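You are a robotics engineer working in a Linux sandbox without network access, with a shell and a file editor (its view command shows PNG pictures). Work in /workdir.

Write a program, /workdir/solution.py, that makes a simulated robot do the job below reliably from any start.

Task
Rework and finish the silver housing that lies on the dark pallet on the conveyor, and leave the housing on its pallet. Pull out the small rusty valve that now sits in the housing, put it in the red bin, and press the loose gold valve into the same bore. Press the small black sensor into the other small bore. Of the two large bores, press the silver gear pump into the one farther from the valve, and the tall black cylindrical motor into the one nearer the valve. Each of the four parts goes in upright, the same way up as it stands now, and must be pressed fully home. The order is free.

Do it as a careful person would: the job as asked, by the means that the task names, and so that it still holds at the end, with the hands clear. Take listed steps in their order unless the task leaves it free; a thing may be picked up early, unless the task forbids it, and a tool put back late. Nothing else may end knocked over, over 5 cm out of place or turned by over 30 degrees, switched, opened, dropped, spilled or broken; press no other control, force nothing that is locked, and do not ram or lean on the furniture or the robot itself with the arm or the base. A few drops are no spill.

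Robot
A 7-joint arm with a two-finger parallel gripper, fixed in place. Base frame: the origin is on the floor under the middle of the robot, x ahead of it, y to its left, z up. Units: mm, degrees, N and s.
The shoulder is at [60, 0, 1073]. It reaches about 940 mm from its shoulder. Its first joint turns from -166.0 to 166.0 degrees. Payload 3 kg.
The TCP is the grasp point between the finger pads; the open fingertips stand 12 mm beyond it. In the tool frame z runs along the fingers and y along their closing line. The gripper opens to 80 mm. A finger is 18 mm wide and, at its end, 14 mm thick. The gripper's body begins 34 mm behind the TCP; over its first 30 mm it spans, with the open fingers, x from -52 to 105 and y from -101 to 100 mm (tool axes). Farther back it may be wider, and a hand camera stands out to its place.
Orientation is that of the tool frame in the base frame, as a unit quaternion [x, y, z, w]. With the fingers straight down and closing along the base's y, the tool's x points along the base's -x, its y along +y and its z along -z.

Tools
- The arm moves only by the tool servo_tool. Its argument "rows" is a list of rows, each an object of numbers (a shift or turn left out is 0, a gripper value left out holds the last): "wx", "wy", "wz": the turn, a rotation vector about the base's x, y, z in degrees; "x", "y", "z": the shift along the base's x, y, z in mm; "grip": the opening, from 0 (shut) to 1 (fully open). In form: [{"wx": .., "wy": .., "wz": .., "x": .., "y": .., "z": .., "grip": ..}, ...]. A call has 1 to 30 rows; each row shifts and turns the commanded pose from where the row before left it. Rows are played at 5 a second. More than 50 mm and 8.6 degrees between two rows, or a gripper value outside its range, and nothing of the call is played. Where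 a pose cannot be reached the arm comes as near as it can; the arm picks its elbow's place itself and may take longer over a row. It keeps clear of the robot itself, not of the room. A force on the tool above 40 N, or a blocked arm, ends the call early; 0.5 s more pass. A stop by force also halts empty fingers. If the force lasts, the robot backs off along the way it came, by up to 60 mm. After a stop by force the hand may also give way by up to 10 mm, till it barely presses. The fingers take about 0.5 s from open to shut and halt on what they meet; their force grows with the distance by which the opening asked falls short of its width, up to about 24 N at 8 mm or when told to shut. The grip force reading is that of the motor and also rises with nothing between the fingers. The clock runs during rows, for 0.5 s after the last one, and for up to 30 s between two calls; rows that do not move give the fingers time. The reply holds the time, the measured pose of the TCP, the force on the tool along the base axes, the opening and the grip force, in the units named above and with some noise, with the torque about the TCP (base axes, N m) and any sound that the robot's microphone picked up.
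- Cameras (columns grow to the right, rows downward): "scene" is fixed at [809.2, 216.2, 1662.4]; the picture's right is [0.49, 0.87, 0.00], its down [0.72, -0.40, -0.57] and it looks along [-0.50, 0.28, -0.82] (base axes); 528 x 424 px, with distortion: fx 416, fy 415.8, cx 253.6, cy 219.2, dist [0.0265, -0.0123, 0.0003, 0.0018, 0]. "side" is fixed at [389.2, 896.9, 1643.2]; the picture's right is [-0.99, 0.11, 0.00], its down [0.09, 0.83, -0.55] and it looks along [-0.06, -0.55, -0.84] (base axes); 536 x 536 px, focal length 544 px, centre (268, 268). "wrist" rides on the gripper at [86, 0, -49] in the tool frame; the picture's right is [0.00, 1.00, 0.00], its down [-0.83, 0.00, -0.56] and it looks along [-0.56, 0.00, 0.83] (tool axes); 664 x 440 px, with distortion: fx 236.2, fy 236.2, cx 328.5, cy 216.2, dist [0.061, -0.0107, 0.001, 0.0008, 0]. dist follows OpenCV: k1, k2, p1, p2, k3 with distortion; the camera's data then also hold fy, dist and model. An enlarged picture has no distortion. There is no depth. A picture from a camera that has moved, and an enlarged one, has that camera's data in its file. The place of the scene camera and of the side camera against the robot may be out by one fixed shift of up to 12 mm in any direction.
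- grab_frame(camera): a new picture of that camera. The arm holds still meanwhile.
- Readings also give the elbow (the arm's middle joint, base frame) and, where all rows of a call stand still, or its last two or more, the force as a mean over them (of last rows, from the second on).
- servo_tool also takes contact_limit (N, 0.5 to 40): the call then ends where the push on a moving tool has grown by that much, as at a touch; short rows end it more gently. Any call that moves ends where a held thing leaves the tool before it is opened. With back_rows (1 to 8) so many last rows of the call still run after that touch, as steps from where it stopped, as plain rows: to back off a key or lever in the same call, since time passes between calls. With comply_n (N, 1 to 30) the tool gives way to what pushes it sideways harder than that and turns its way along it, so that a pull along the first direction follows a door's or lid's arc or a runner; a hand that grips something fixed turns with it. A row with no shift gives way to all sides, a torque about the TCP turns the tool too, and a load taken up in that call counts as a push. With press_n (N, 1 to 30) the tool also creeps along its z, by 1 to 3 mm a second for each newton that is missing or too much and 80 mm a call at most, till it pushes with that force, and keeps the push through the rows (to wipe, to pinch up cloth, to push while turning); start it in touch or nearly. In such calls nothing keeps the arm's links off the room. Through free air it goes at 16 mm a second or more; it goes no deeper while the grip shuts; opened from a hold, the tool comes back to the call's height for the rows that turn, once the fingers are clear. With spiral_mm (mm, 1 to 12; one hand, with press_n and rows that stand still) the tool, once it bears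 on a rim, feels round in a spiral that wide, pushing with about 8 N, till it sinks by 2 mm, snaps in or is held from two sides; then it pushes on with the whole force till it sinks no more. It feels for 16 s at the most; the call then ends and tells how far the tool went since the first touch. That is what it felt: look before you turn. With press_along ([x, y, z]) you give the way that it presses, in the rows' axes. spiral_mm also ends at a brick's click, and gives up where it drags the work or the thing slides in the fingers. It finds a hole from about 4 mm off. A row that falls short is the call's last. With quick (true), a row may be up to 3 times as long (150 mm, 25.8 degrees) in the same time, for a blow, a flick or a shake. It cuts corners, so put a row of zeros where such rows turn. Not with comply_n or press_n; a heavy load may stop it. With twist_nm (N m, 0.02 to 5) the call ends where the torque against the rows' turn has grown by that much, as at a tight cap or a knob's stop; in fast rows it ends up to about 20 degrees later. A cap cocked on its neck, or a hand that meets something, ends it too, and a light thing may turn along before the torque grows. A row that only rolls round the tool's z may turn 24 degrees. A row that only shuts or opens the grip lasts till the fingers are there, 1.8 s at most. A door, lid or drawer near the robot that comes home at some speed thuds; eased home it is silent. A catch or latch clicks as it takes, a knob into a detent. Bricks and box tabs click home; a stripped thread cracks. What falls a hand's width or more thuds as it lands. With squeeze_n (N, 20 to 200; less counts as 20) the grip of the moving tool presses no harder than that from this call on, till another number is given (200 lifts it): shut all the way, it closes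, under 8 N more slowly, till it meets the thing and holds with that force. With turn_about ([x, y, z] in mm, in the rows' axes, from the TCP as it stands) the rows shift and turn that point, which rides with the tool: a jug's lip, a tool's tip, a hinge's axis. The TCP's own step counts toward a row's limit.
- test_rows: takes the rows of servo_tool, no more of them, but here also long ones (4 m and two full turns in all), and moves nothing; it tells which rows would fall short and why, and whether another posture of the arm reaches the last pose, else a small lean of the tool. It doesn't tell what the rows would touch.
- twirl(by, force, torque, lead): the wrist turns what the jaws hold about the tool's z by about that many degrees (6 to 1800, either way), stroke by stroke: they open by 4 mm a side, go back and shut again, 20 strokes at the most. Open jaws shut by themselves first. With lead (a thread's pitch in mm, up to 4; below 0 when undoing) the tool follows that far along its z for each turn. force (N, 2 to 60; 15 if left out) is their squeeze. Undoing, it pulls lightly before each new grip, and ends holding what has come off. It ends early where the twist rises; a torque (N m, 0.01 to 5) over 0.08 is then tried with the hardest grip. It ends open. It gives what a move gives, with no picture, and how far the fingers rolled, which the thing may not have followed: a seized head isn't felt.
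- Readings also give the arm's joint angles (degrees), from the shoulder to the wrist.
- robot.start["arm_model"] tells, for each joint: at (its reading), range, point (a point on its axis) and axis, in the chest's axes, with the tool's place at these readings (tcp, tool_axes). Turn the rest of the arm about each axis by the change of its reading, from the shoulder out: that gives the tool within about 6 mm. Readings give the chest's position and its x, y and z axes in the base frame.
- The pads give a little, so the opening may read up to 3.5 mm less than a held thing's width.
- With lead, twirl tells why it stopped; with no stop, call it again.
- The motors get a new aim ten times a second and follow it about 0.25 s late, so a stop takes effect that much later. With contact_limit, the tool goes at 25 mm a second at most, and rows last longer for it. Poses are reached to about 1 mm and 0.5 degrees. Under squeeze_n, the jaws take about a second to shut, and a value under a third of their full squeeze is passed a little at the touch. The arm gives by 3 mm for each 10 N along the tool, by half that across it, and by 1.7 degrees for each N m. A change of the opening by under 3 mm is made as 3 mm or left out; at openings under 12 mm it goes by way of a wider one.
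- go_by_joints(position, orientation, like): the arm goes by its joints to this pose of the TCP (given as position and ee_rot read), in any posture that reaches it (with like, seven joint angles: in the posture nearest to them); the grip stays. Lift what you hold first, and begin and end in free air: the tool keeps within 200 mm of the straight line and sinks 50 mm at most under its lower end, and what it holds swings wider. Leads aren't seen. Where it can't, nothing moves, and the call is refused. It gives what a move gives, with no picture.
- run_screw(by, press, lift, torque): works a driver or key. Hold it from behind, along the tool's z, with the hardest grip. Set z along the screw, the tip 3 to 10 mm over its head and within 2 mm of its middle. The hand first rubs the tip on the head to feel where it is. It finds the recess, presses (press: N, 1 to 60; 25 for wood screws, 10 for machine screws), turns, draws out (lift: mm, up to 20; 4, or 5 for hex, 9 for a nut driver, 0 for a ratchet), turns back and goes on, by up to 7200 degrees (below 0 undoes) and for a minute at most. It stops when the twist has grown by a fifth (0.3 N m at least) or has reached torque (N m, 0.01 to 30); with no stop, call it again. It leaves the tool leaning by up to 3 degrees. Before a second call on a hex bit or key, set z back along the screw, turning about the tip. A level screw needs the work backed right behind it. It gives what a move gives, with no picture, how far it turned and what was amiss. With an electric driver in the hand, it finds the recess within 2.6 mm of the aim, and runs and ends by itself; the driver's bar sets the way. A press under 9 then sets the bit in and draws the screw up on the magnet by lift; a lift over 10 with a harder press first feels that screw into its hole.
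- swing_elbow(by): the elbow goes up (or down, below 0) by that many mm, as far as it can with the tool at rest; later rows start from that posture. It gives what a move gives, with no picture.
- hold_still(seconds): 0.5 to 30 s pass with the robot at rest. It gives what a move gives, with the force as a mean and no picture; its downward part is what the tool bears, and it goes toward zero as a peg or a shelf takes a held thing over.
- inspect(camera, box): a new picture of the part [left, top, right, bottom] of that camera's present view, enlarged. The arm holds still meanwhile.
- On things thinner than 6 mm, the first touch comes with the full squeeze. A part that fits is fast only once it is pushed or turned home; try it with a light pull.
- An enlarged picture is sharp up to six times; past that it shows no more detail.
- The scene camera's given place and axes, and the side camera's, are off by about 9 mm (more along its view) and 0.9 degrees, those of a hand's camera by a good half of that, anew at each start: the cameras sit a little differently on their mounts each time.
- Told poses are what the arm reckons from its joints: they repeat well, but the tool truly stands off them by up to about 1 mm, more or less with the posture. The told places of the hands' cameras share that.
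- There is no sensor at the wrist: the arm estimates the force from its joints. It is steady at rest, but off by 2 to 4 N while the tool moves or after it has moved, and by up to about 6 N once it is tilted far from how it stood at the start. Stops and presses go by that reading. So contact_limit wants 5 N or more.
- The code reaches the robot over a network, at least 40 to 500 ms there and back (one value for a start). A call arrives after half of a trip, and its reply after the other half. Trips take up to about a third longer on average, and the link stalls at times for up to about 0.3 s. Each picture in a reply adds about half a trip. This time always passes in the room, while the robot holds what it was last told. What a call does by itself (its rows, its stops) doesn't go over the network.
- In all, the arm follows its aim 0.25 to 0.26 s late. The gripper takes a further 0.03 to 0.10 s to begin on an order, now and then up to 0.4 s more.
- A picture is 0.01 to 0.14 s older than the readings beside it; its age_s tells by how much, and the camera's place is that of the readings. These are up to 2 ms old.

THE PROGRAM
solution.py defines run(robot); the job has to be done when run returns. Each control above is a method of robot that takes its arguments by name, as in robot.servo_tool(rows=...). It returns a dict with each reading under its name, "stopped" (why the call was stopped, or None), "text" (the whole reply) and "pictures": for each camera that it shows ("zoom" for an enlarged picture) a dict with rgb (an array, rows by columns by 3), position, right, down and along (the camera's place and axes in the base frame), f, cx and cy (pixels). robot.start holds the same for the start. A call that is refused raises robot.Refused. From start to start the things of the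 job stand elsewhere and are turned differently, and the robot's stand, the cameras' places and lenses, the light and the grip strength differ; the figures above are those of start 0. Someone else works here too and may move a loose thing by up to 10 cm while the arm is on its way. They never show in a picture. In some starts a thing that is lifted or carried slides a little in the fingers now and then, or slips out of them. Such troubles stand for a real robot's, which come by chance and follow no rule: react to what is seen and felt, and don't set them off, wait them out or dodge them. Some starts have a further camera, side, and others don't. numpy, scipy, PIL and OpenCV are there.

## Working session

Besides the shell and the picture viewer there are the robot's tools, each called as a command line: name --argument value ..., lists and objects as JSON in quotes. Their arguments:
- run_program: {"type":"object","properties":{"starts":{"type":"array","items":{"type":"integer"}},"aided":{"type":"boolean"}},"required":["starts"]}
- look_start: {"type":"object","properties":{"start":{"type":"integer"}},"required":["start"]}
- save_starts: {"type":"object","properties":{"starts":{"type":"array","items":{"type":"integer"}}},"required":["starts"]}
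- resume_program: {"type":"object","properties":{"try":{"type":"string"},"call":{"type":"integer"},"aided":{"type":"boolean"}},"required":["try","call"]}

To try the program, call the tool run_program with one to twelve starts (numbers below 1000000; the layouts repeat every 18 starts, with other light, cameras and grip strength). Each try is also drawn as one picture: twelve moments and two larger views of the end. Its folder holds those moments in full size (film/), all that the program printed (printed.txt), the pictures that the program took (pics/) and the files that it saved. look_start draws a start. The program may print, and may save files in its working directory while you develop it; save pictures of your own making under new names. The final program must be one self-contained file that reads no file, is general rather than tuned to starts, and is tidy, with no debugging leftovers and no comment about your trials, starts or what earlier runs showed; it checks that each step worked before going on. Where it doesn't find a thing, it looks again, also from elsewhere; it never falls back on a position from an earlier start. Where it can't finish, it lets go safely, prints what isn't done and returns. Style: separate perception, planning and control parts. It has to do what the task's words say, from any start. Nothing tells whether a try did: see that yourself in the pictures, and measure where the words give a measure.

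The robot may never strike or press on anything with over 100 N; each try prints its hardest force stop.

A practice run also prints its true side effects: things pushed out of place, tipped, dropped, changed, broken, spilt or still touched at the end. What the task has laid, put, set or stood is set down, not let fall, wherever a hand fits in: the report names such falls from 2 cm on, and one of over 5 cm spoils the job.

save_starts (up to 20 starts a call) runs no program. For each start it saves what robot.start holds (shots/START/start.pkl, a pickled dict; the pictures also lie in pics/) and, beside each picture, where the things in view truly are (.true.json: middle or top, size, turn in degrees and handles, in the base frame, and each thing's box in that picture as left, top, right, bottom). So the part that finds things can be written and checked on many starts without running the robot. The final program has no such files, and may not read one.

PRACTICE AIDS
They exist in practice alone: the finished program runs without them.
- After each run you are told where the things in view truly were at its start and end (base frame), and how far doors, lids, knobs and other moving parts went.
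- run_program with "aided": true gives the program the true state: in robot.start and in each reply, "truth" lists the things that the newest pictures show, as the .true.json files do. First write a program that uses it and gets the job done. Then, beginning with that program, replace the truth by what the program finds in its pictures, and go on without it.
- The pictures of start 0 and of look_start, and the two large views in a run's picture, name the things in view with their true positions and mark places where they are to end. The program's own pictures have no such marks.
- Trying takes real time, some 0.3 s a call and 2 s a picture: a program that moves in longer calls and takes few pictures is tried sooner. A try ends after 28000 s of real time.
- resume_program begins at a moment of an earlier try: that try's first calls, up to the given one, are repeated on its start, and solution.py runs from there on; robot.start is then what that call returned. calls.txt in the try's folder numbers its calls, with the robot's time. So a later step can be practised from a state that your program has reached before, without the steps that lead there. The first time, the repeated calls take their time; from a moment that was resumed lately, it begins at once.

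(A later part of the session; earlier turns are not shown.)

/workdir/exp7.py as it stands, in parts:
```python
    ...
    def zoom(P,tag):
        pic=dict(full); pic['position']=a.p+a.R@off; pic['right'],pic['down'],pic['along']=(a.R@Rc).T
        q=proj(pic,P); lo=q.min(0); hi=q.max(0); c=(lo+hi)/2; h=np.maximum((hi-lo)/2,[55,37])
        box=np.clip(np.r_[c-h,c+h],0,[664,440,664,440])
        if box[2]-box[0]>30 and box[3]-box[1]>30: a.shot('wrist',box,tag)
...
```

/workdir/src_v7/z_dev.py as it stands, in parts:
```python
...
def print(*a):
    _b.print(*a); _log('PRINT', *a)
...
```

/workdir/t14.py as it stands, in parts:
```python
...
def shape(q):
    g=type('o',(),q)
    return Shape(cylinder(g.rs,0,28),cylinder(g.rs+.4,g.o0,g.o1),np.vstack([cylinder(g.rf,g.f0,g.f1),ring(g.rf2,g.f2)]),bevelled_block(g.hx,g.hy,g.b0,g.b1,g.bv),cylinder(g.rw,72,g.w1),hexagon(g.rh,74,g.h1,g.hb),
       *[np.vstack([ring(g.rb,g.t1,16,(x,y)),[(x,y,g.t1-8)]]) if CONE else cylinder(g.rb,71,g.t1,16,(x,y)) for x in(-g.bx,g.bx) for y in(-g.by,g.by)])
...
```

View /workdir/view/ends.png

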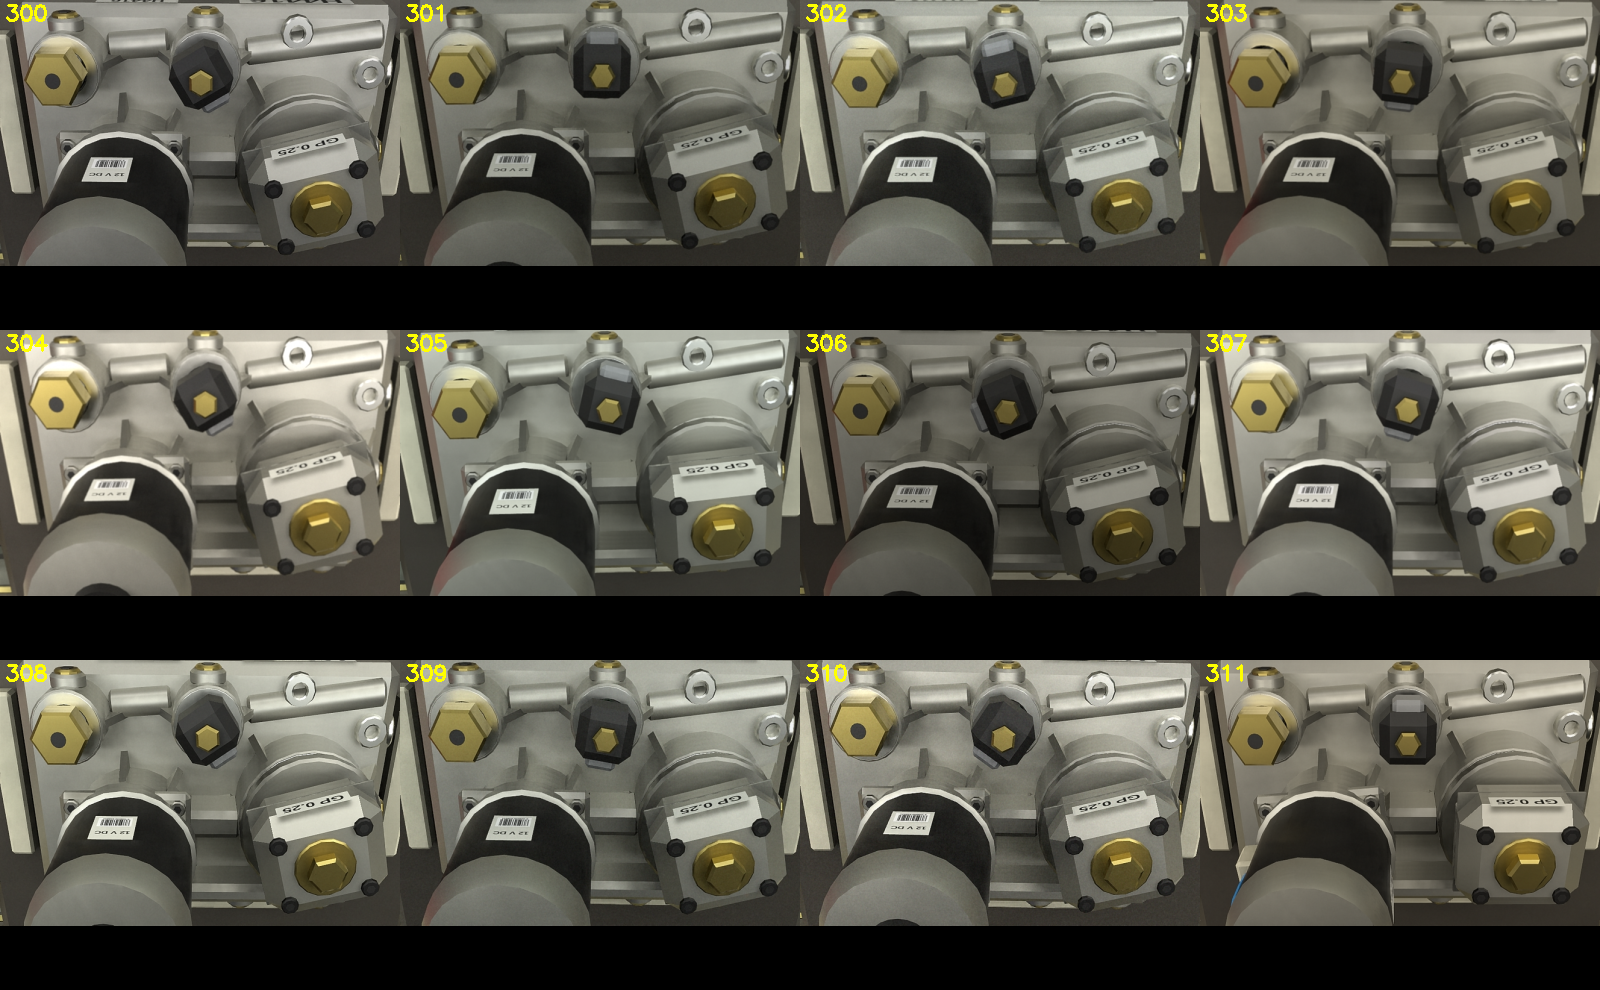

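run_program --starts '[312,313,314,315,316,317,318,319,320,321,322,323]' --aided false

```text
start 312: the program ran to its end; ended at 556 s after 312 calls; force stops 0; side effects: none; picture: runs/035_start312/film.png
truly, at the start (base frame, mm): rusty valve with a torn seal middle [307.0, 508.0, 919.0], turned -45.0 degrees; red reject bin middle [457.0, 413.0, 849.0], turned 132.0 degrees; non-return valve middle [413.0, 584.0, 897.0], turned -45.0 degrees; valve bore of housing four four one six top [307.0, 508.0, 898.0], turned -45.0 degrees; clutch sensor middle [386.0, 635.0, 902.0], turned 124.0 degrees; sensor bore of housing four four one six top [264.0, 547.0, 898.0], turned -45.0 degrees; gear pump middle [166.0, 562.0, 917.0], turned -45.0 degrees; pump bore of housing four four one six top [261.0, 608.0, 898.0], turned -45.0 degrees; pump motor middle [302.0, 698.0, 939.0], turned -45.0 degrees; motor bore of housing four four one six top [327.0, 561.0, 898.0], turned -45.0 degrees; valve-fitted housing middle [290.0, 573.0, 901.0], turned -45.0 degrees; workpiece pallet middle [290.0, 573.0, 874.0], turned -45.0 degrees
truly, at the end (base frame, mm): rusty valve with a torn seal middle [484.0, 436.0, 835.0], turned -45.0 degrees; red reject bin middle [457.0, 413.0, 849.0], turned 132.0 degrees; non-return valve middle [307.0, 508.0, 919.0], turned -44.0 degrees; valve bore of housing four four one six top [307.0, 508.0, 898.0], turned -45.0 degrees; clutch sensor middle [263.0, 546.0, 924.0], turned 124.0 degrees; sensor bore of housing four four one six top [264.0, 548.0, 898.0], turned -45.0 degrees; gear pump middle [261.0, 610.0, 939.0], turned -31.0 degrees; pump bore of housing four four one six top [261.0, 608.0, 898.0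], turned -45.0 degrees; pump motor middle [328.0, 564.0, 961.0], turned -45.0 degrees; motor bore of housing four four one six top [327.0, 561.0, 898.0], turned -45.0 degrees; valve-fitted housing middle [290.0, 573.0, 901.0], turned -45.0 degrees; workpiece pallet middle [290.0, 573.0, 874.0], turned -45.0 degrees; parts crate middle [850.0, 497.0, 1127.0], turned -45.0 degrees
The housing is finished.

start 313: the program ran to its end; ended at 463 s after 313 calls; force stops 0; side effects: none; picture: runs/035_start313/film.png
truly, at the start (base frame, mm): rusty valve with a torn seal middle [342.0, 472.0, 919.0], turned -45.0 degrees; red reject bin middle [567.0, 287.0, 849.0], turned -53.0 degrees; non-return valve middle [449.0, 548.0, 897.0], turned -45.0 degrees; valve bore of housing four four one six top [342.0, 472.0, 898.0], turned -45.0 degrees; clutch sensor middle [399.0, 598.0, 902.0], turned -45.0 degrees; sensor bore of housing four four one six top [300.0, 512.0, 898.0], turned -45.0 degrees; gear pump middle [201.0, 527.0, 917.0], turned -45.0 degrees; pump bore of housing four four one six top [297.0, 573.0, 898.0], turned -45.0 degrees; pump motor middle [337.0, 663.0, 939.0], turned -45.0 degrees; motor bore of housing four four one six top [363.0, 526.0, 898.0], turned -45.0 degrees; valve-fitted housing middle [325.0, 538.0, 901.0], turned -45.0 degrees; workpiece pallet middle [325.0, 538.0, 874.0], turned -45.0 degrees
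truly, at the end (base frame, mm): rusty valve with a torn seal middle [547.0, 254.0, 835.0], turned -44.0 degrees; red reject bin middle [567.0, 287.0, 849.0], turned -53.0 degrees; non-return valve middle [344.0, 474.0, 919.0], turned -45.0 degrees; valve bore of housing four four one six top [342.0, 473.0, 898.0], turned -45.0 degrees; clutch sensor middle [300.0, 513.0, 924.0], turned -45.0 degrees; sensor bore of housing four four one six top [300.0, 512.0, 898.0], turned -45.0 degrees; gear pump middle [297.0, 574.0, 939.0], turned -30.0 degrees; pump bore of housing four four one six top [297.0, 573.0, 898.0], turned -45.0 degrees; pump motor middle [365.0, 529.0, 961.0], turned -44.0 degrees; motor bore of housing four four one six top [363.0, 526.0, 898.0], turned -45.0 degrees; hanging air screwdriver four middle [639.0, 408.0, 1352.0], slid to -0.0 (shut 0.0, open 200.0); raw casting middle [844.0, 420.0, 1018.0], turned -45.0 degrees; parts crate middle [885.0, 462.0, 1127.0], turned -45.0 degrees; valve-fitted housing middle [325.0, 538.0, 901.0], turned -45.0 degrees; workpiece pallet middle [325.0, 538.0, 874.0], turned -45.0 degrees
truly, parts that move: hanging air screwdriver four slides from 0 (shut) to 200 (open) mm: -0 at the start, -0 to -0 on the way, -0 at the end
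The housing is finished.

start 314: the program ran to its end; ended at 450 s after 299 calls; force stops 0; side effects: none; picture: runs/035_start314/film.png
truly, at the start (base frame, mm): rusty valve with a torn seal middle [236.0, 508.0, 919.0], turned -45.0 degrees; red reject bin middle [458.0, 330.0, 849.0], turned 134.0 degrees; non-return valve middle [343.0, 583.0, 897.0], turned -45.0 degrees; valve bore of housing four four one six top [236.0, 508.0, 898.0], turned -45.0 degrees; clutch sensor middle [283.0, 662.0, 902.0], turned 160.0 degrees; sensor bore of housing four four one six top [194.0, 547.0, 898.0], turned -45.0 degrees; gear pump middle [95.0, 562.0, 917.0], turned -45.0 degrees; pump bore of housing four four one six top [191.0, 608.0, 898.0], turned -45.0 degrees; pump motor middle [231.0, 698.0, 939.0], turned -45.0 degrees; motor bore of housing four four one six top [257.0, 561.0, 898.0], turned -45.0 degrees; hanging air screwdriver four middle [533.0, 443.0, 1352.0], slid to -0.0 (shut 0.0, open 200.0); raw casting middle [738.0, 455.0, 1018.0], turned -45.0 degrees; parts crate middle [779.0, 497.0, 1127.0], turned -45.0 degrees; raw casting middle [807.0, 524.0, 1070.0], turned -45.0 degrees
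truly, at the end (base frame, mm): rusty valve with a torn seal middle [472.0, 344.0, 835.0], turned -45.0 degrees; red reject bin middle [458.0, 330.0, 849.0], turned 134.0 degrees; non-return valve middle [236.0, 508.0, 919.0], turned -45.0 degrees; valve bore of housing four four one six top [236.0, 508.0, 898.0], turned -45.0 degrees; clutch sensor middle [194.0, 548.0, 924.0], turned 159.0 degrees; sensor bore of housing four four one six top [194.0, 547.0, 898.0], turned -45.0 degrees; gear pump middle [191.0, 609.0, 939.0], turned -30.0 degrees; pump bore of housing four four one six top [191.0, 608.0, 898.0], turned -45.0 degrees; pump motor middle [258.0, 563.0, 961.0], turned -45.0 degrees; motor bore of housing four four one six top [257.0, 561.0, 898.0], turned -45.0 degrees; hanging air screwdriver four middle [533.0, 443.0, 1352.0], slid to -0.0 (shut 0.0, open 200.0); raw casting middle [738.0, 455.0, 1018.0], turned -45.0 degrees; valve-fitted housing middle [219.0, 573.0, 901.0], turned -45.0 degrees; parts crate middle [779.0, 497.0, 1127.0], turned -45.0 degrees; workpiece pallet middle [219.0, 573.0, 874.0], turned -45.0 degrees; raw casting middle [807.0, 524.0, 1070.0], turned -45.0 degrees
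truly, parts that move: hanging air screwdriver four slides from 0 (shut) to 200 (open) mm: -0 at the start, -0 to -0 on the way, -0 at the end
The housing is finished.

start 315: the program ran to its end; ended at 450 s after 320 calls; force stops 0; side effects: none; picture: runs/035_start315/film.png
truly, at the start (base frame, mm): rusty valve with a torn seal middle [307.0, 437.0, 919.0], turned -45.0 degrees; red reject bin middle [547.0, 283.0, 849.0], turned -145.0 degrees; non-return valve middle [414.0, 513.0, 897.0], turned -45.0 degrees; valve bore of housing four four one six top [307.0, 437.0, 898.0], turned -45.0 degrees; clutch sensor middle [245.0, 410.0, 902.0], turned -134.0 degrees; sensor bore of housing four four one six top [264.0, 477.0, 898.0], turned -45.0 degrees; gear pump middle [166.0, 491.0, 917.0], turned -45.0 degrees; pump bore of housing four four one six top [262.0, 537.0, 898.0], turned -45.0 degrees; pump motor middle [302.0, 627.0, 939.0], turned -45.0 degrees; motor bore of housing four four one six top [327.0, 490.0, 898.0], turned -45.0 degrees; valve-fitted housing middle [290.0, 502.0, 901.0], turned -45.0 degrees
truly, at the end (base frame, mm): rusty valve with a torn seal middle [528.0, 311.0, 835.0], turned -30.0 degrees; red reject bin middle [547.0, 283.0, 849.0], turned -145.0 degrees; non-return valve middle [307.0, 438.0, 919.0], turned -45.0 degrees; valve bore of housing four four one six top [307.0, 437.0, 898.0], turned -45.0 degrees; clutch sensor middle [265.0, 477.0, 924.0], turned -133.0 degrees; sensor bore of housing four four one six top [265.0, 477.0, 898.0], turned -45.0 degrees; gear pump middle [262.0, 537.0, 939.0], turned -31.0 degrees; pump bore of housing four four one six top [262.0,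 538.0, 898.0], turned -45.0 degrees; pump motor middle [329.0, 492.0, 961.0], turned -46.0 degrees; motor bore of housing four four one six top [327.0, 490.0, 898.0], turned -45.0 degrees; hanging air screwdriver four middle [604.0, 372.0, 1352.0], slid to -0.0 (shut 0.0, open 200.0); raw casting middle [809.0, 385.0, 1018.0], turned -45.0 degrees; valve-fitted housing middle [290.0, 502.0, 901.0], turned -45.0 degrees; parts crate middle [850.0, 426.0, 1127.0], turned -45.0 degrees; workpiece pallet middle [290.0, 502.0, 874.0], turned -45.0 degrees; raw casting middle [877.0, 453.0, 1070.0], turned -45.0 degrees
truly, parts that move: hanging air screwdriver four slides from 0 (shut) to 200 (open) mm: -0 at the start, -0 to -0 on the way, -0 at the end
The housing is finished.

start 316: the program ran to its end; ended at 424 s after 308 calls; force stops 0; side effects: none; picture: runs/035_start316/film.png
truly, at the start (base frame, mm): rusty valve with a torn seal middle [307.0, 508.0, 919.0], turned -45.0 degrees; red reject bin middle [459.0, 391.0, 849.0], turned 64.0 degrees; non-return valve middle [413.0, 584.0, 897.0], turned -45.0 degrees; valve bore of housing four four one six top [307.0, 508.0, 898.0], turned -45.0 degrees; clutch sensor middle [267.0, 441.0, 902.0], turned 115.0 degrees; sensor bore of housing four four one six top [264.0, 547.0, 898.0], turned -45.0 degrees; gear pump middle [166.0, 562.0, 917.0], turned -45.0 degrees; pump bore of housing four four one six top [261.0, 608.0, 898.0], turned -45.0 degrees; pump motor middle [302.0, 698.0, 939.0], turned -45.0 degrees; motor bore of housing four four one six top [327.0, 561.0, 898.0], turned -45.0 degrees
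truly, at the end (base frame, mm): rusty valve with a torn seal middle [491.0, 374.0, 835.0], turned -59.0 degrees; red reject bin middle [459.0, 391.0, 849.0], turned 64.0 degrees; non-return valve middle [307.0, 507.0, 919.0], turned -44.0 degrees; valve bore of housing four four one six top [307.0, 508.0, 898.0], turned -45.0 degrees; clutch sensor middle [265.0, 549.0, 924.0], turned 116.0 degrees; sensor bore of housing four four one six top [264.0, 548.0, 898.0], turned -45.0 degrees; gear pump middle [261.0, 609.0, 939.0], turned -30.0 degrees; pump bore of housing four four one six top [261.0, 608.0, 898.0], turned -45.0 degrees; pump motor middle [328.0, 564.0, 961.0], turned -45.0 degrees; motor bore of housing four four one six top [327.0, 561.0, 898.0], turned -45.0 degrees; hanging air screwdriver four middle [604.0, 443.0, 1352.0], slid to -0.0 (shut 0.0, open 200.0); valve-fitted housing middle [290.0, 573.0, 901.0], turned -45.0 degrees; workpiece pallet middle [290.0, 573.0, 874.0], turned -45.0 degrees; raw casting middle [809.0, 456.0, 1018.0], turned -45.0 degrees; parts crate middle [850.0, 497.0, 1127.0], turned -45.0 degrees
truly, parts that move: hanging air screwdriver four slides from 0 (shut) to 200 (open) mm: -0 at the start, -0 to -0 on the way, -0 at the end; hanging air screwdriver three slides from 0 (shut) to 200 (open) mm: -0 at the start, -0 to -0 on the way, -0 at the end
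The housing is finished.

start 317: the program ran to its end; ended at 510 s after 369 calls; force stops 0; side effects: none; picture: runs/035_start317/film.png
truly, at the start (base frame, mm): rusty valve with a torn seal middle [448.0, 508.0, 919.0], turned -45.0 degrees; red reject bin middle [629.0, 375.0, 849.0], turned -45.0 degrees; non-return valve middle [555.0, 584.0, 897.0], turned -45.0 degrees; valve bore of housing four four one six top [448.0, 508.0, 898.0], turned -45.0 degrees; clutch sensor middle [383.0, 485.0, 902.0], turned -161.0 degrees; sensor bore of housing four four one six top [406.0, 547.0, 898.0], turned -45.0 degrees; gear pump middle [307.0, 562.0, 917.0], turned -45.0 degrees; pump bore of housing four four one six top [403.0, 608.0, 898.0], turned -45.0 degrees; pump motor middle [443.0, 698.0, 939.0], turned -45.0 degrees; motor bore of housing four four one six top [469.0, 561.0, 898.0], turned -45.0 degrees; valve-fitted housing middle [431.0, 573.0, 901.0], turned -45.0 degrees
truly, at the end (base frame, mm): rusty valve with a torn seal middle [602.0, 349.0, 835.0], turned -45.0 degrees; red reject bin middle [629.0, 375.0, 849.0], turned -45.0 degrees; non-return valve middle [449.0, 507.0, 919.0], turned -42.0 degrees; valve bore of housing four four one six top [448.0, 508.0, 898.0], turned -45.0 degrees; clutch sensor middle [406.0, 548.0, 924.0], turned -161.0 degrees; sensor bore of housing four four one six top [406.0, 548.0, 898.0], turned -45.0 degrees; gear pump middle [403.0, 608.0, 939.0], turned -29.0 degrees; pump bore of housing four four one six top [403.0, 608.0, 898.0], turned -45.0 degrees; pump motor middle [471.0, 564.0, 961.0], turned -45.0 degrees; motor bore of housing four four one six top [469.0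, 561.0, 898.0], turned -45.0 degrees; valve-fitted housing middle [431.0, 573.0, 901.0], turned -45.0 degrees; workpiece pallet middle [431.0, 573.0, 874.0], turned -45.0 degrees; parts crate middle [991.0, 497.0, 1127.0], turned -45.0 degrees
Setback: a move was stopped: stopped in row 7: the held thing left the tool; the commanded pose is now the measured one
The housing is finished.

start 318: the program ran to its end; ended at 493 s after 317 calls; force stops 0; side effects: none; picture: runs/035_start318/film.png
truly, at the start (base frame, mm): rusty valve with a torn seal middle [377.0, 508.0, 919.0], turned -45.0 degrees; red reject bin middle [603.0, 322.0, 849.0], turned -37.0 degrees; non-return valve middle [484.0, 584.0, 897.0], turned -45.0 degrees; valve bore of housing four four one six top [377.0, 508.0, 898.0], turned -45.0 degrees; clutch sensor middle [431.0, 638.0, 902.0], turned 166.0 degrees; sensor bore of housing four four one six top [335.0, 547.0, 898.0], turned -45.0 degrees; gear pump middle [237.0, 562.0, 917.0], turned -45.0 degrees; pump bore of housing four four one six top [332.0, 608.0, 898.0], turned -45.0 degrees; pump motor middle [372.0, 698.0, 939.0], turned -45.0 degrees; motor bore of housing four four one six top [398.0, 561.0, 898.0], turned -45.0 degrees; valve-fitted housing middle [360.0, 573.0, 901.0], turned -45.0 degrees; workpiece pallet middle [360.0, 573.0, 874.0], turned -45.0 degrees
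truly, at the end (base frame, mm): rusty valve with a torn seal middle [570.0, 303.0, 835.0], turned -45.0 degrees; red reject bin middle [603.0, 322.0, 849.0], turned -37.0 degrees; non-return valve middle [379.0, 509.0, 919.0], turned -45.0 degrees; valve bore of housing four four one six top [377.0, 508.0, 898.0], turned -45.0 degrees; clutch sensor middle [334.0, 548.0, 924.0], turned 165.0 degrees; sensor bore of housing four four one six top [335.0, 548.0, 898.0], turned -45.0 degrees; gear pump middle [332.0, 609.0, 939.0], turned -30.0 degrees; pump bore of housing four four one six top [332.0, 608.0, 898.0], turned -45.0 degrees; pump motor middle [399.0, 563.0, 961.0], turned -45.0 degrees; motor bore of housing four four one six top [398.0, 561.0, 898.0], turned -45.0 degrees; hanging air screwdriver four middle [674.0, 443.0, 1352.0], slid to -0.0 (shut 0.0, open 200.0); parts crate middle [921.0, 497.0, 1127.0], turned -45.0 degrees; valve-fitted housing middle [360.0, 573.0, 901.0], turned -45.0 degrees; workpiece pallet middle [360.0, 573.0, 874.0], turned -45.0 degrees
truly, parts that move: hanging air screwdriver four slides from 0 (shut) to 200 (open) mm: -0 at the start, -0 to -0 on the way, -0 at the end; hanging air screwdriver three slides from 0 (shut) to 200 (open) mm: -0 at the start, -0 to -0 on the way, -0 at the end
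The housing is finished.

start 319: the program ran to its end; ended at 466 s after 322 calls; force stops 0; side effects: none; picture: runs/035_start319/film.png
truly, at the start (base frame, mm): rusty valve with a torn seal middle [377.0, 579.0, 919.0], turned -45.0 degrees; red reject bin middle [590.0, 413.0, 849.0], turned 16.0 degrees; non-return valve middle [484.0, 654.0, 897.0], turned -45.0 degrees; valve bore of housing four four one six top [377.0, 579.0, 898.0], turned -45.0 degrees; clutch sensor middle [437.0, 724.0, 902.0], turned -47.0 degrees; sensor bore of housing four four one six top [335.0, 618.0, 898.0], turned -45.0 degrees; gear pump middle [237.0, 633.0, 917.0], turned -45.0 degrees; pump bore of housing four four one six top [332.0, 679.0, 898.0], turned -45.0 degrees; pump motor middle [372.0, 769.0, 939.0], turned -45.0 degrees; motor bore of housing four four one six top [398.0, 632.0, 898.0], turned -45.0 degrees; valve-fitted housing middle [360.0, 644.0, 901.0], turned -45.0 degrees; workpiece pallet middle [360.0, 644.0, 874.0], turned -45.0 degrees
truly, at the end (base frame, mm): rusty valve with a torn seal middle [600.0, 381.0, 835.0], turned -44.0 degrees; red reject bin middle [590.0, 413.0, 849.0], turned 16.0 degrees; non-return valve middle [379.0, 580.0, 919.0], turned -41.0 degrees; valve bore of housing four four one six top [377.0, 579.0, 898.0], turned -45.0 degrees; clutch sensor middle [335.0, 619.0, 924.0], turned -47.0 degrees; sensor bore of housing four four one six top [335.0, 618.0, 898.0], turned -45.0 degrees; gear pump middle [332.0, 680.0, 939.0], turned -30.0 degrees; pump bore of housing four four one six top [332.0, 679.0, 898.0], turned -45.0 degrees; pump motor middle [401.0, 633.0, 961.0], turned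 -45.0 degrees; motor bore of housing four four one six top [398.0, 632.0, 898.0], turned -45.0 degrees; hanging air screwdriver four middle [674.0, 514.0, 1352.0], slid to -0.0 (shut 0.0, open 200.0); valve-fitted housing middle [360.0, 644.0, 901.0], turned -45.0 degrees; workpiece pallet middle [360.0, 644.0, 874.0], turned -45.0 degrees; parts crate middle [921.0, 568.0, 1127.0], turned -45.0 degrees
truly, parts that move: hanging air screwdriver four slides from 0 (shut) to 200 (open) mm: -0 at the start, -0 to -0 on the way, -0 at the end; hanging air screwdriver three slides from 0 (shut) to 200 (open) mm: -0 at the start, -0 to -0 on the way, -0 at the end
The housing is finished.

start 320: the program ran to its end; ended at 630 s after 357 calls; force stops 0; side effects: none; picture: runs/035_start320/film.png
truly, at the start (base frame, mm): rusty valve with a torn seal middle [342.0, 543.0, 919.0], turned -45.0 degrees; red reject bin middle [585.0, 314.0, 849.0], turned -129.0 degrees; non-return valve middle [449.0, 619.0, 897.0], turned -45.0 degrees; valve bore of housing four four one six top [342.0, 543.0, 898.0], turned -45.0 degrees; clutch sensor middle [418.0, 647.0, 902.0], turned -31.0 degrees; sensor bore of housing four four one six top [300.0, 583.0, 898.0], turned -45.0 degrees; gear pump middle [202.0, 598.0, 917.0], turned -45.0 degrees; pump bore of housing four four one six top [297.0, 643.0, 898.0], turned -45.0 degrees; pump motor middle [337.0, 733.0, 939.0], turned -45.0 degrees; motor bore of housing four four one six top [363.0, 596.0, 898.0], turned -45.0 degrees; valve-fitted housing middle [325.0, 608.0, 901.0], turned -45.0 degrees; hanging air screwdriver four middle [639.0, 478.0, 1352.0], slid to -0.0 (shut 0.0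, open 200.0); workpiece pallet middle [325.0, 608.0, 874.0], turned -45.0 degrees
truly, at the end (base frame, mm): rusty valve with a torn seal middle [558.0, 336.0, 835.0], turned -15.0 degrees; red reject bin middle [585.0, 314.0, 849.0], turned -129.0 degrees; non-return valve middle [342.0, 543.0, 919.0], turned -46.0 degrees; valve bore of housing four four one six top [342.0, 543.0, 898.0], turned -45.0 degrees; clutch sensor middle [299.0, 583.0, 924.0], turned -31.0 degrees; sensor bore of housing four four one six top [300.0, 583.0, 898.0], turned -45.0 degrees; gear pump middle [297.0, 644.0, 939.0], turned -30.0 degrees; pump bore of housing four four one six top [297.0, 644.0, 898.0], turned -45.0 degrees; pump motor middle [363.0, 599.0, 961.0], turned -44.0 degrees; motor bore of housing four four one six top [363.0, 596.0, 898.0], turned -45.0 degrees; hanging air screwdriver four middle [639.0, 478.0, 1352.0], slid to -0.0 (shut 0.0, open 200.0); parts crate middle [886.0, 532.0, 1127.0], turned -45.0 degrees; valve-fitted housing middle [325.0, 608.0, 901.0], turned -45.0 degrees
truly, parts that move: hanging air screwdriver four slides from 0 (shut) to 200 (open) mm: -0 at the start, -0 to -0 on the way, -0 at the end; grease nozzle slides from 0 (shut) to 160 (open) mm: -0 at the start, -0 to -0 on the way, -0 at the end
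Setback: a move was stopped: stopped in row 6: the held thing left the tool; the commanded pose is now the measured one
The housing is finished.

start 321: the program ran to its end; ended at 440 s after 305 calls; force stops 0; side effects: none; picture: runs/035_start321/film.png
truly, at the start (base frame, mm): rusty valve with a torn seal middle [378.0, 578.0, 919.0], turned -45.0 degrees; red reject bin middle [525.0, 477.0, 849.0], turned -158.0 degrees; non-return valve middle [484.0, 654.0, 897.0], turned -45.0 degrees; valve bore of housing four four one six top [378.0, 578.0, 898.0], turned -45.0 degrees; clutch sensor middle [328.0, 511.0, 902.0], turned 128.0 degrees; sensor bore of housing four four one six top [335.0, 618.0, 898.0], turned -45.0 degrees; gear pump middle [237.0, 633.0, 917.0], turned -45.0 degrees; pump bore of housing four four one six top [332.0, 679.0, 898.0], turned -45.0 degrees; pump motor middle [373.0, 769.0, 939.0], turned -45.0 degrees; motor bore of housing four four one six top [398.0, 631.0, 898.0], turned -45.0 degrees; valve-fitted housing middle [361.0, 643.0, 901.0], turned -45.0 degrees; workpiece pallet middle [361.0, 643.0, 874.0], turned -45.0 degrees
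truly, at the end (base frame, mm): rusty valve with a torn seal middle [498.0, 503.0, 835.0], turned -42.0 degrees; red reject bin middle [525.0, 477.0, 849.0], turned -158.0 degrees; non-return valve middle [377.0, 579.0, 919.0], turned -46.0 degrees; valve bore of housing four four one six top [378.0, 579.0, 898.0], turned -45.0 degrees; clutch sensor middle [336.0, 619.0, 924.0], turned 127.0 degrees; sensor bore of housing four four one six top [335.0, 618.0, 898.0], turned -45.0 degrees; gear pump middle [333.0, 679.0, 939.0], turned -30.0 degrees; pump bore of housing four four one six top [332.0, 679.0, 898.0], turned -45.0 degrees; pump motor middle [400.0, 633.0, 961.0], turned -45.0 degrees; motor bore of housing four four one six top [398.0, 632.0, 898.0], turned -45.0 degrees; hanging air screwdriver four middle [675.0, 513.0, 1352.0], slid to -0.0 (shut 0.0, open 200.0); valve-fitted housing middle [361.0, 644.0, 901.0], turned -45.0 degrees; workpiece pallet middle [361.0, 643.0, 874.0], turned -45.0 degrees; parts crate middle [921.0, 567.0, 1127.0], turned -45.0 degrees
truly, parts that move: hanging air screwdriver four slides from 0 (shut) to 200 (open) mm: -0 at the start, -0 to -0 on the way, -0 at the end; grease nozzle slides from 0 (shut) to 160 (open) mm: -0 at the start, -0 to -0 on the way, -0 at the end
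The housing is finished.

start 322: the program ran to its end; ended at 505 s after 311 calls; force stops 0; side effects: none; picture: runs/035_start322/film.png
truly, at the start (base frame, mm): rusty valve with a torn seal middle [342.0, 402.0, 919.0], turned -45.0 degrees; red reject bin middle [650.0, 173.0, 849.0], turned -143.0 degrees; non-return valve middle [449.0, 477.0, 897.0], turned -45.0 degrees; valve bore of housing four four one six top [342.0, 402.0, 898.0], turned -45.0 degrees; clutch sensor middle [402.0, 541.0, 902.0], turned 165.0 degrees; sensor bore of housing four four one six top [300.0, 441.0, 898.0], turned -45.0 degrees; gear pump middle [202.0, 456.0, 917.0], turned -45.0 degrees; pump bore of housing four four one six top [297.0, 502.0, 898.0], turned -45.0 degrees; pump motor middle [337.0, 592.0, 939.0], turned -45.0 degrees; motor bore of housing four four one six top [363.0, 455.0, 898.0], turned -45.0 degrees; valve-fitted housing middle [325.0, 467.0, 901.0], turned -45.0 degrees; workpiece pallet middle [325.0, 467.0, 874.0], turned -45.0 degrees; hanging air screwdriver four middle [639.0, 337.0, 1352.0], slid to -0.0 (shut 0.0, open 200.0)
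truly, at the end (base frame, mm): rusty valve with a torn seal middle [641.0, 211.0, 835.0], turned -30.0 degrees; red reject bin middle [650.0, 173.0, 849.0], turned -143.0 degrees; non-return valve middle [343.0, 402.0, 919.0], turned -45.0 degrees; valve bore of housing four four one six top [342.0, 402.0, 898.0], turned -45.0 degrees; clutch sensor middle [300.0, 442.0, 924.0], turned 165.0 degrees; sensor bore of housing four four one six top [300.0, 441.0, 898.0], turned -45.0 degrees; gear pump middle [297.0, 503.0, 939.0], turned -30.0 degrees; pump bore of housing four four one six top [297.0, 502.0, 898.0], turned -45.0 degrees; pump motor middle [364.0, 458.0, 961.0], turned -45.0 degrees; motor bore of housing four four one six top [363.0, 455.0, 898.0], turned -45.0 degrees; hanging air screwdriver four middle [639.0, 337.0, 1352.0], slid to -0.0 (shut 0.0, open 200.0); parts crate middle [886.0, 391.0, 1127.0], turned -45.0 degrees
truly, parts that move: hanging air screwdriver four slides from 0 (shut) to 200 (open) mm: -0 at the start, -0 to -0 on the way, -0 at the end
The housing is finished.

start 323: the program ran to its end; ended at 715 s after 434 calls; force stops 0; side effects: none; picture: runs/035_start323/film.png
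truly, at the start (base frame, mm): rusty valve with a torn seal middle [448.0, 508.0, 919.0], turned -45.0 degrees; red reject bin middle [622.0, 398.0, 849.0], turned -119.0 degrees; non-return valve middle [555.0, 584.0, 897.0], turned -45.0 degrees; valve bore of housing four four one six top [448.0, 508.0, 898.0], turned -45.0 degrees; clutch sensor middle [488.0, 649.0, 902.0], turned -59.0 degrees; sensor bore of housing four four one six top [406.0, 547.0, 898.0], turned -45.0 degrees; gear pump middle [307.0, 562.0, 917.0], turned -45.0 degrees; pump bore of housing four four one six top [403.0, 608.0, 898.0], turned -45.0 degrees; pump motor middle [443.0, 698.0, 939.0], turned -45.0 degrees; motor bore of housing four four one six top [469.0, 561.0, 898.0], turned -45.0 degrees; valve-fitted housing middle [431.0, 573.0, 901.0], turned -45.0 degrees
truly, at the end (base frame, mm): rusty valve with a torn seal middle [592.0, 415.0, 835.0], turned -60.0 degrees; red reject bin middle [622.0, 398.0, 849.0], turned -119.0 degrees; non-return valve middle [449.0, 508.0, 919.0], turned -41.0 degrees; valve bore of housing four four one six top [448.0, 508.0, 898.0], turned -45.0 degrees; clutch sensor middle [407.0, 547.0, 924.0], turned -59.0 degrees; sensor bore of housing four four one six top [406.0, 548.0, 898.0], turned -45.0 degrees; gear pump middle [403.0, 608.0, 939.0], turned -30.0 degrees; pump bore of housing four four one six top [403.0, 608.0, 898.0], turned -45.0 degrees; pump motor middle [471.0, 563.0, 961.0], turned -46.0 degrees; motor bore of housing four four one six top [469.0, 561.0, 898.0], turned -45.0 degrees; hanging air screwdriver four middle [745.0, 443.0, 1352.0], slid to -0.0 (shut 0.0, open 200.0); valve-fitted housing middle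 [431.0, 573.0, 901.0], turned -45.0 degrees; workpiece pallet middle [431.0, 573.0, 874.0], turned -45.0 degrees; raw casting middle [950.0, 456.0, 1018.0], turned -45.0 degrees; parts crate middle [991.0, 497.0, 1127.0], turned -45.0 degrees
truly, parts that move: hanging air screwdriver four slides from 0 (shut) to 200 (open) mm: -0 at the start, -0 to -0 on the way, -0 at the end
Setback: a move was stopped: stopped in row 7: the held thing left the tool; the commanded pose is now the measured one
Setback: a move was stopped: stopped in row 7: the held thing left the tool; the commanded pose is now the measured one
Setback: a move was stopped: stopped in row 7: the held thing left the tool; the commanded pose is now the measured one
The housing is finished.
```

```bash
cd /workdir && python - <<'E'
import glob, cv2, numpy as np, os
fs=sorted(glob.glob('runs/034_start305/pics/*zoom.png'))
calls={int(l.split()[0]):l.split()[1] for l in open('runs/034_start305/calls.txt') if l.strip() and l.split()[0].isdigit()}
print(len(fs), [os.path.basename(f)[:3] for f in fs])
sel=fs[58:130]
tiles=[]
for f in sel:
    im=cv2.imread(f); h,w=im.shape[:2]; k=min(200/w,140/h); im=cv2.resize(im,None,fx=k,fy=k,interpolation=cv2.INTER_AREA)
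    t=np.zeros((140,200,3),np.uint8); t[:im.shape[0],:im.shape[1]]=im
    cv2.putText(t,os.path.basename(f)[:3],(3,14),0,0.5,(0,255,255),1); tiles.append(t)
while len(tiles)%9: tiles.append(np.zeros((140,200,3),np.uint8))
cv2.imwrite('view/s305.png',np.vstack([np.hstack(tiles[i:i+9]) for i in range(0,len(tiles),9)]))
E
```

```text
137 ['005', '008', '010', '013', '016', '018', '021', '027', '033', '034', '035', '036', '037', '064', '067', '072', '077', '078', '087', '092', '093', '094', '095', '096', '114', '118', '123', '127', '129', '130', '134', '148', '149', '150', '151', '152', '170', '174', '182', '187', '189', '190', '195', '209', '210', '211', '212', '213', '231', '234', '243', '250', '251', '252', '253', '256', '262', '264', '265', '267', '268', '271', '273', '275', '291', '293', '295', '298', '300', '302', '305', '307', '310', '314', '323', '331', '335', '338', '347', '348', '349', '350', '352', '355', '373', '382', '389', '397', '398', '399', '400', '404', '409', '411', '413', '415', '416', '418', '420', '422', '440', '442', '444', '449', '457', '463', '504', '516', '526', '527', '528', '529', '530', '548', '551', '556', '560', '562', '563', '568', '580', '581', '582', '583', '584', '600', '604', '609', '613', '615', '616', '619', '632', '633', '634', '635', '636']
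```

View /workdir/view/s305.png

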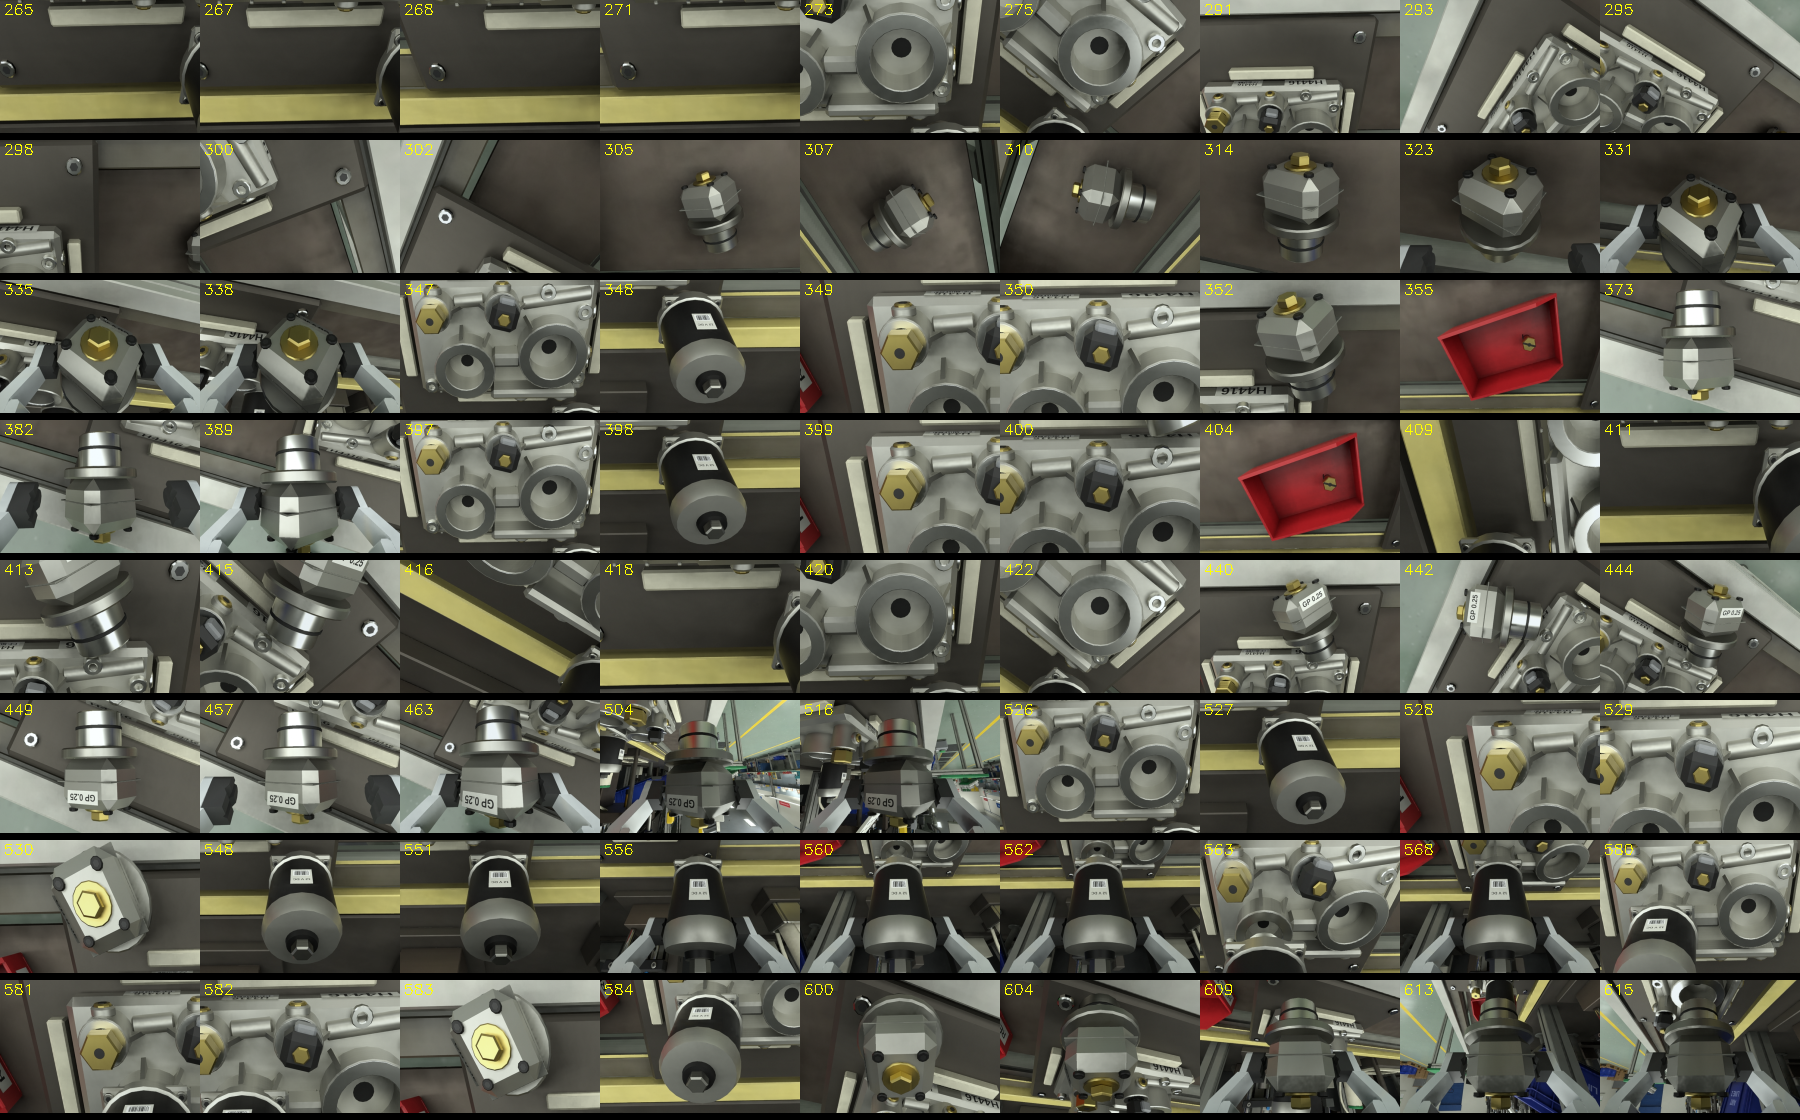

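```bash
cd /workdir && python - <<'E'
import glob, cv2, numpy as np, os
tiles=[]
for s in range(312,324):
    z=sorted(glob.glob(f'runs/035_start{s}/pics/*zoom.png'))
    im=cv2.imread(z[-5])
    h,w=im.shape[:2]; k=min(400/w,270/h); im=cv2.resize(im,None,fx=k,fy=k,interpolation=cv2.INTER_AREA)
    t=np.zeros((270,400,3),np.uint8); t[:im.shape[0],:im.shape[1]]=im
    cv2.putText(t,str(s),(5,20),0,0.7,(0,255,255),2); tiles.append(t)
cv2.imwrite('view/ends2.png',np.vstack([np.hstack(tiles[i:i+4]) for i in (0,4,8)]))
E
cmp solution.py runs/035_start323/solution.py && echo "solution.py is the tried file"; grep -n "^import\|^from" solution.py; grep -n -i "start [0-9]\|trial\|debug\|todo\|truth\|earlier run" solution.py
```

```text
solution.py is the tried file
6:import heapq
7:import itertools
8:from collections import Counter
9:from contextlib import suppress
10:from dataclasses import dataclass, field, replace
11:from functools import cached_property, lru_cache, partial
13:import cv2
14:import numpy as np
15:from scipy.fft import fft2, ifft2
16:from scipy.optimize import least_squares, minimize
17:from scipy.spatial import ConvexHull
18:from scipy.spatial.transform import Rotation
675:        def misses(trial):
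676:            place, camera = state(trial)
```

View /workdir/view/ends2.png

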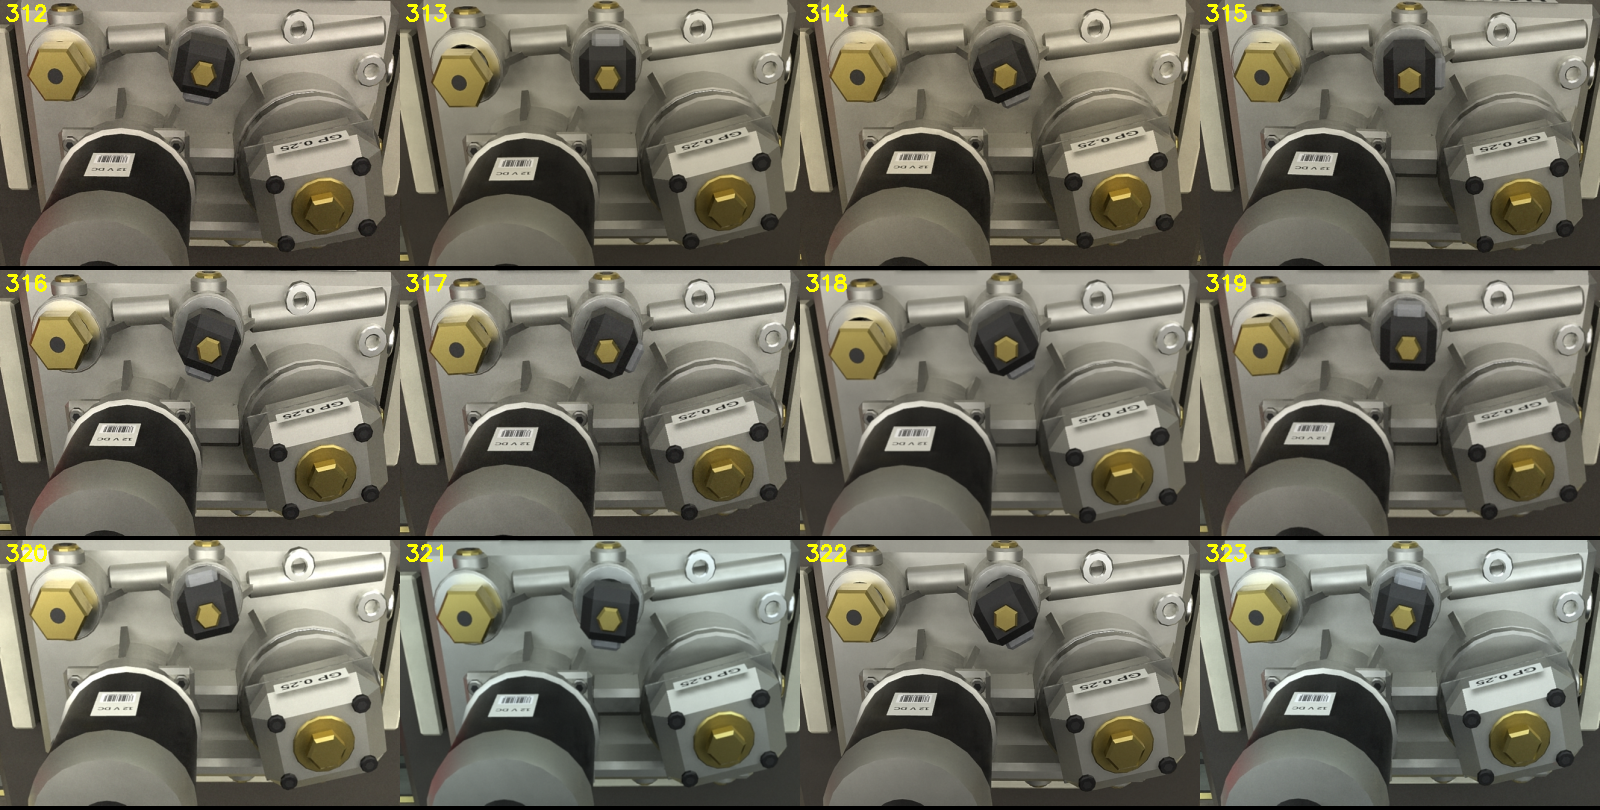

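View /workdir/runs/035_start323/film.png

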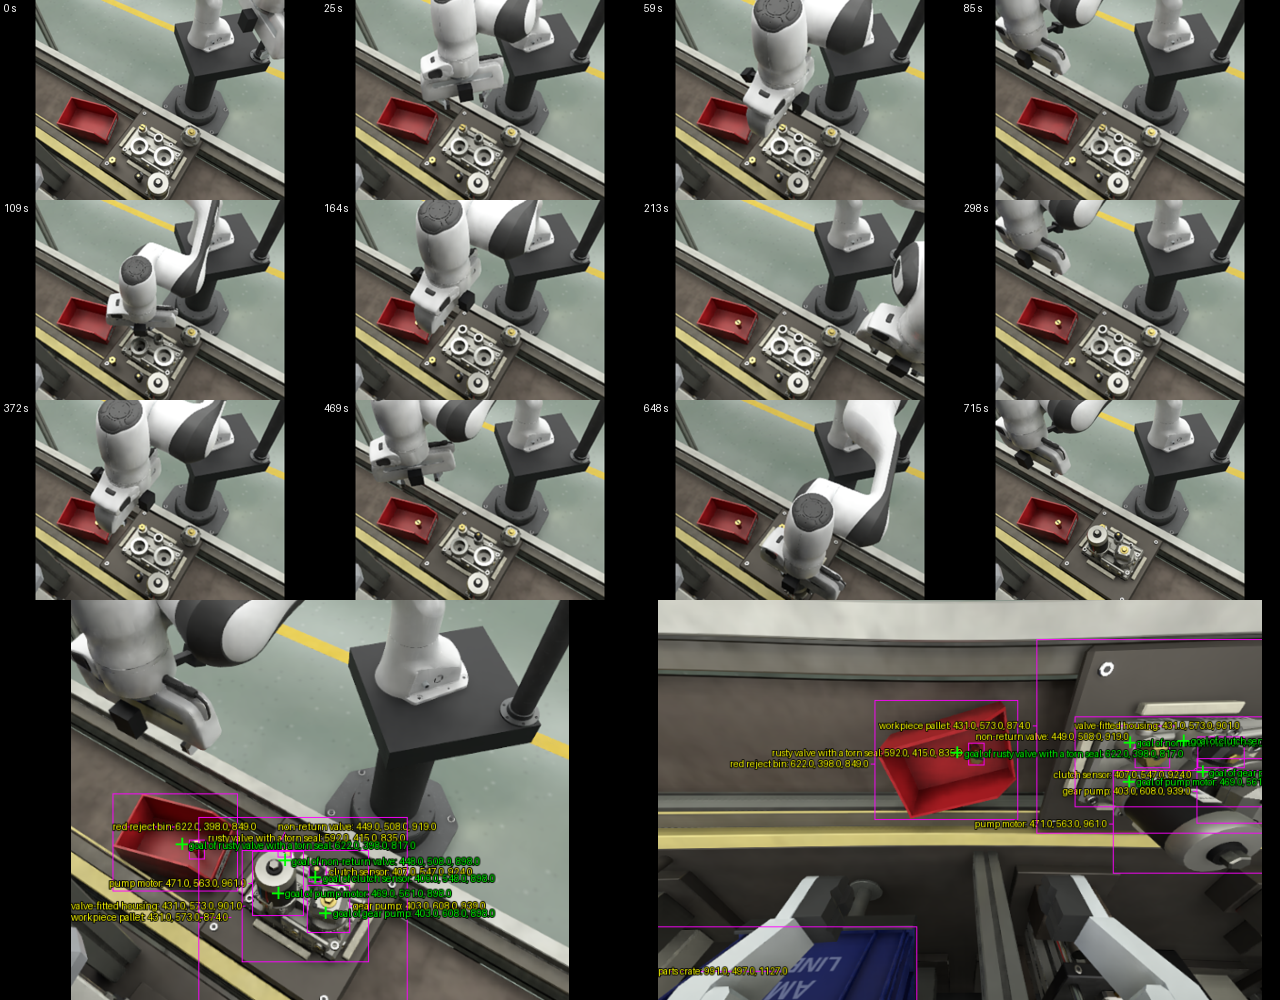

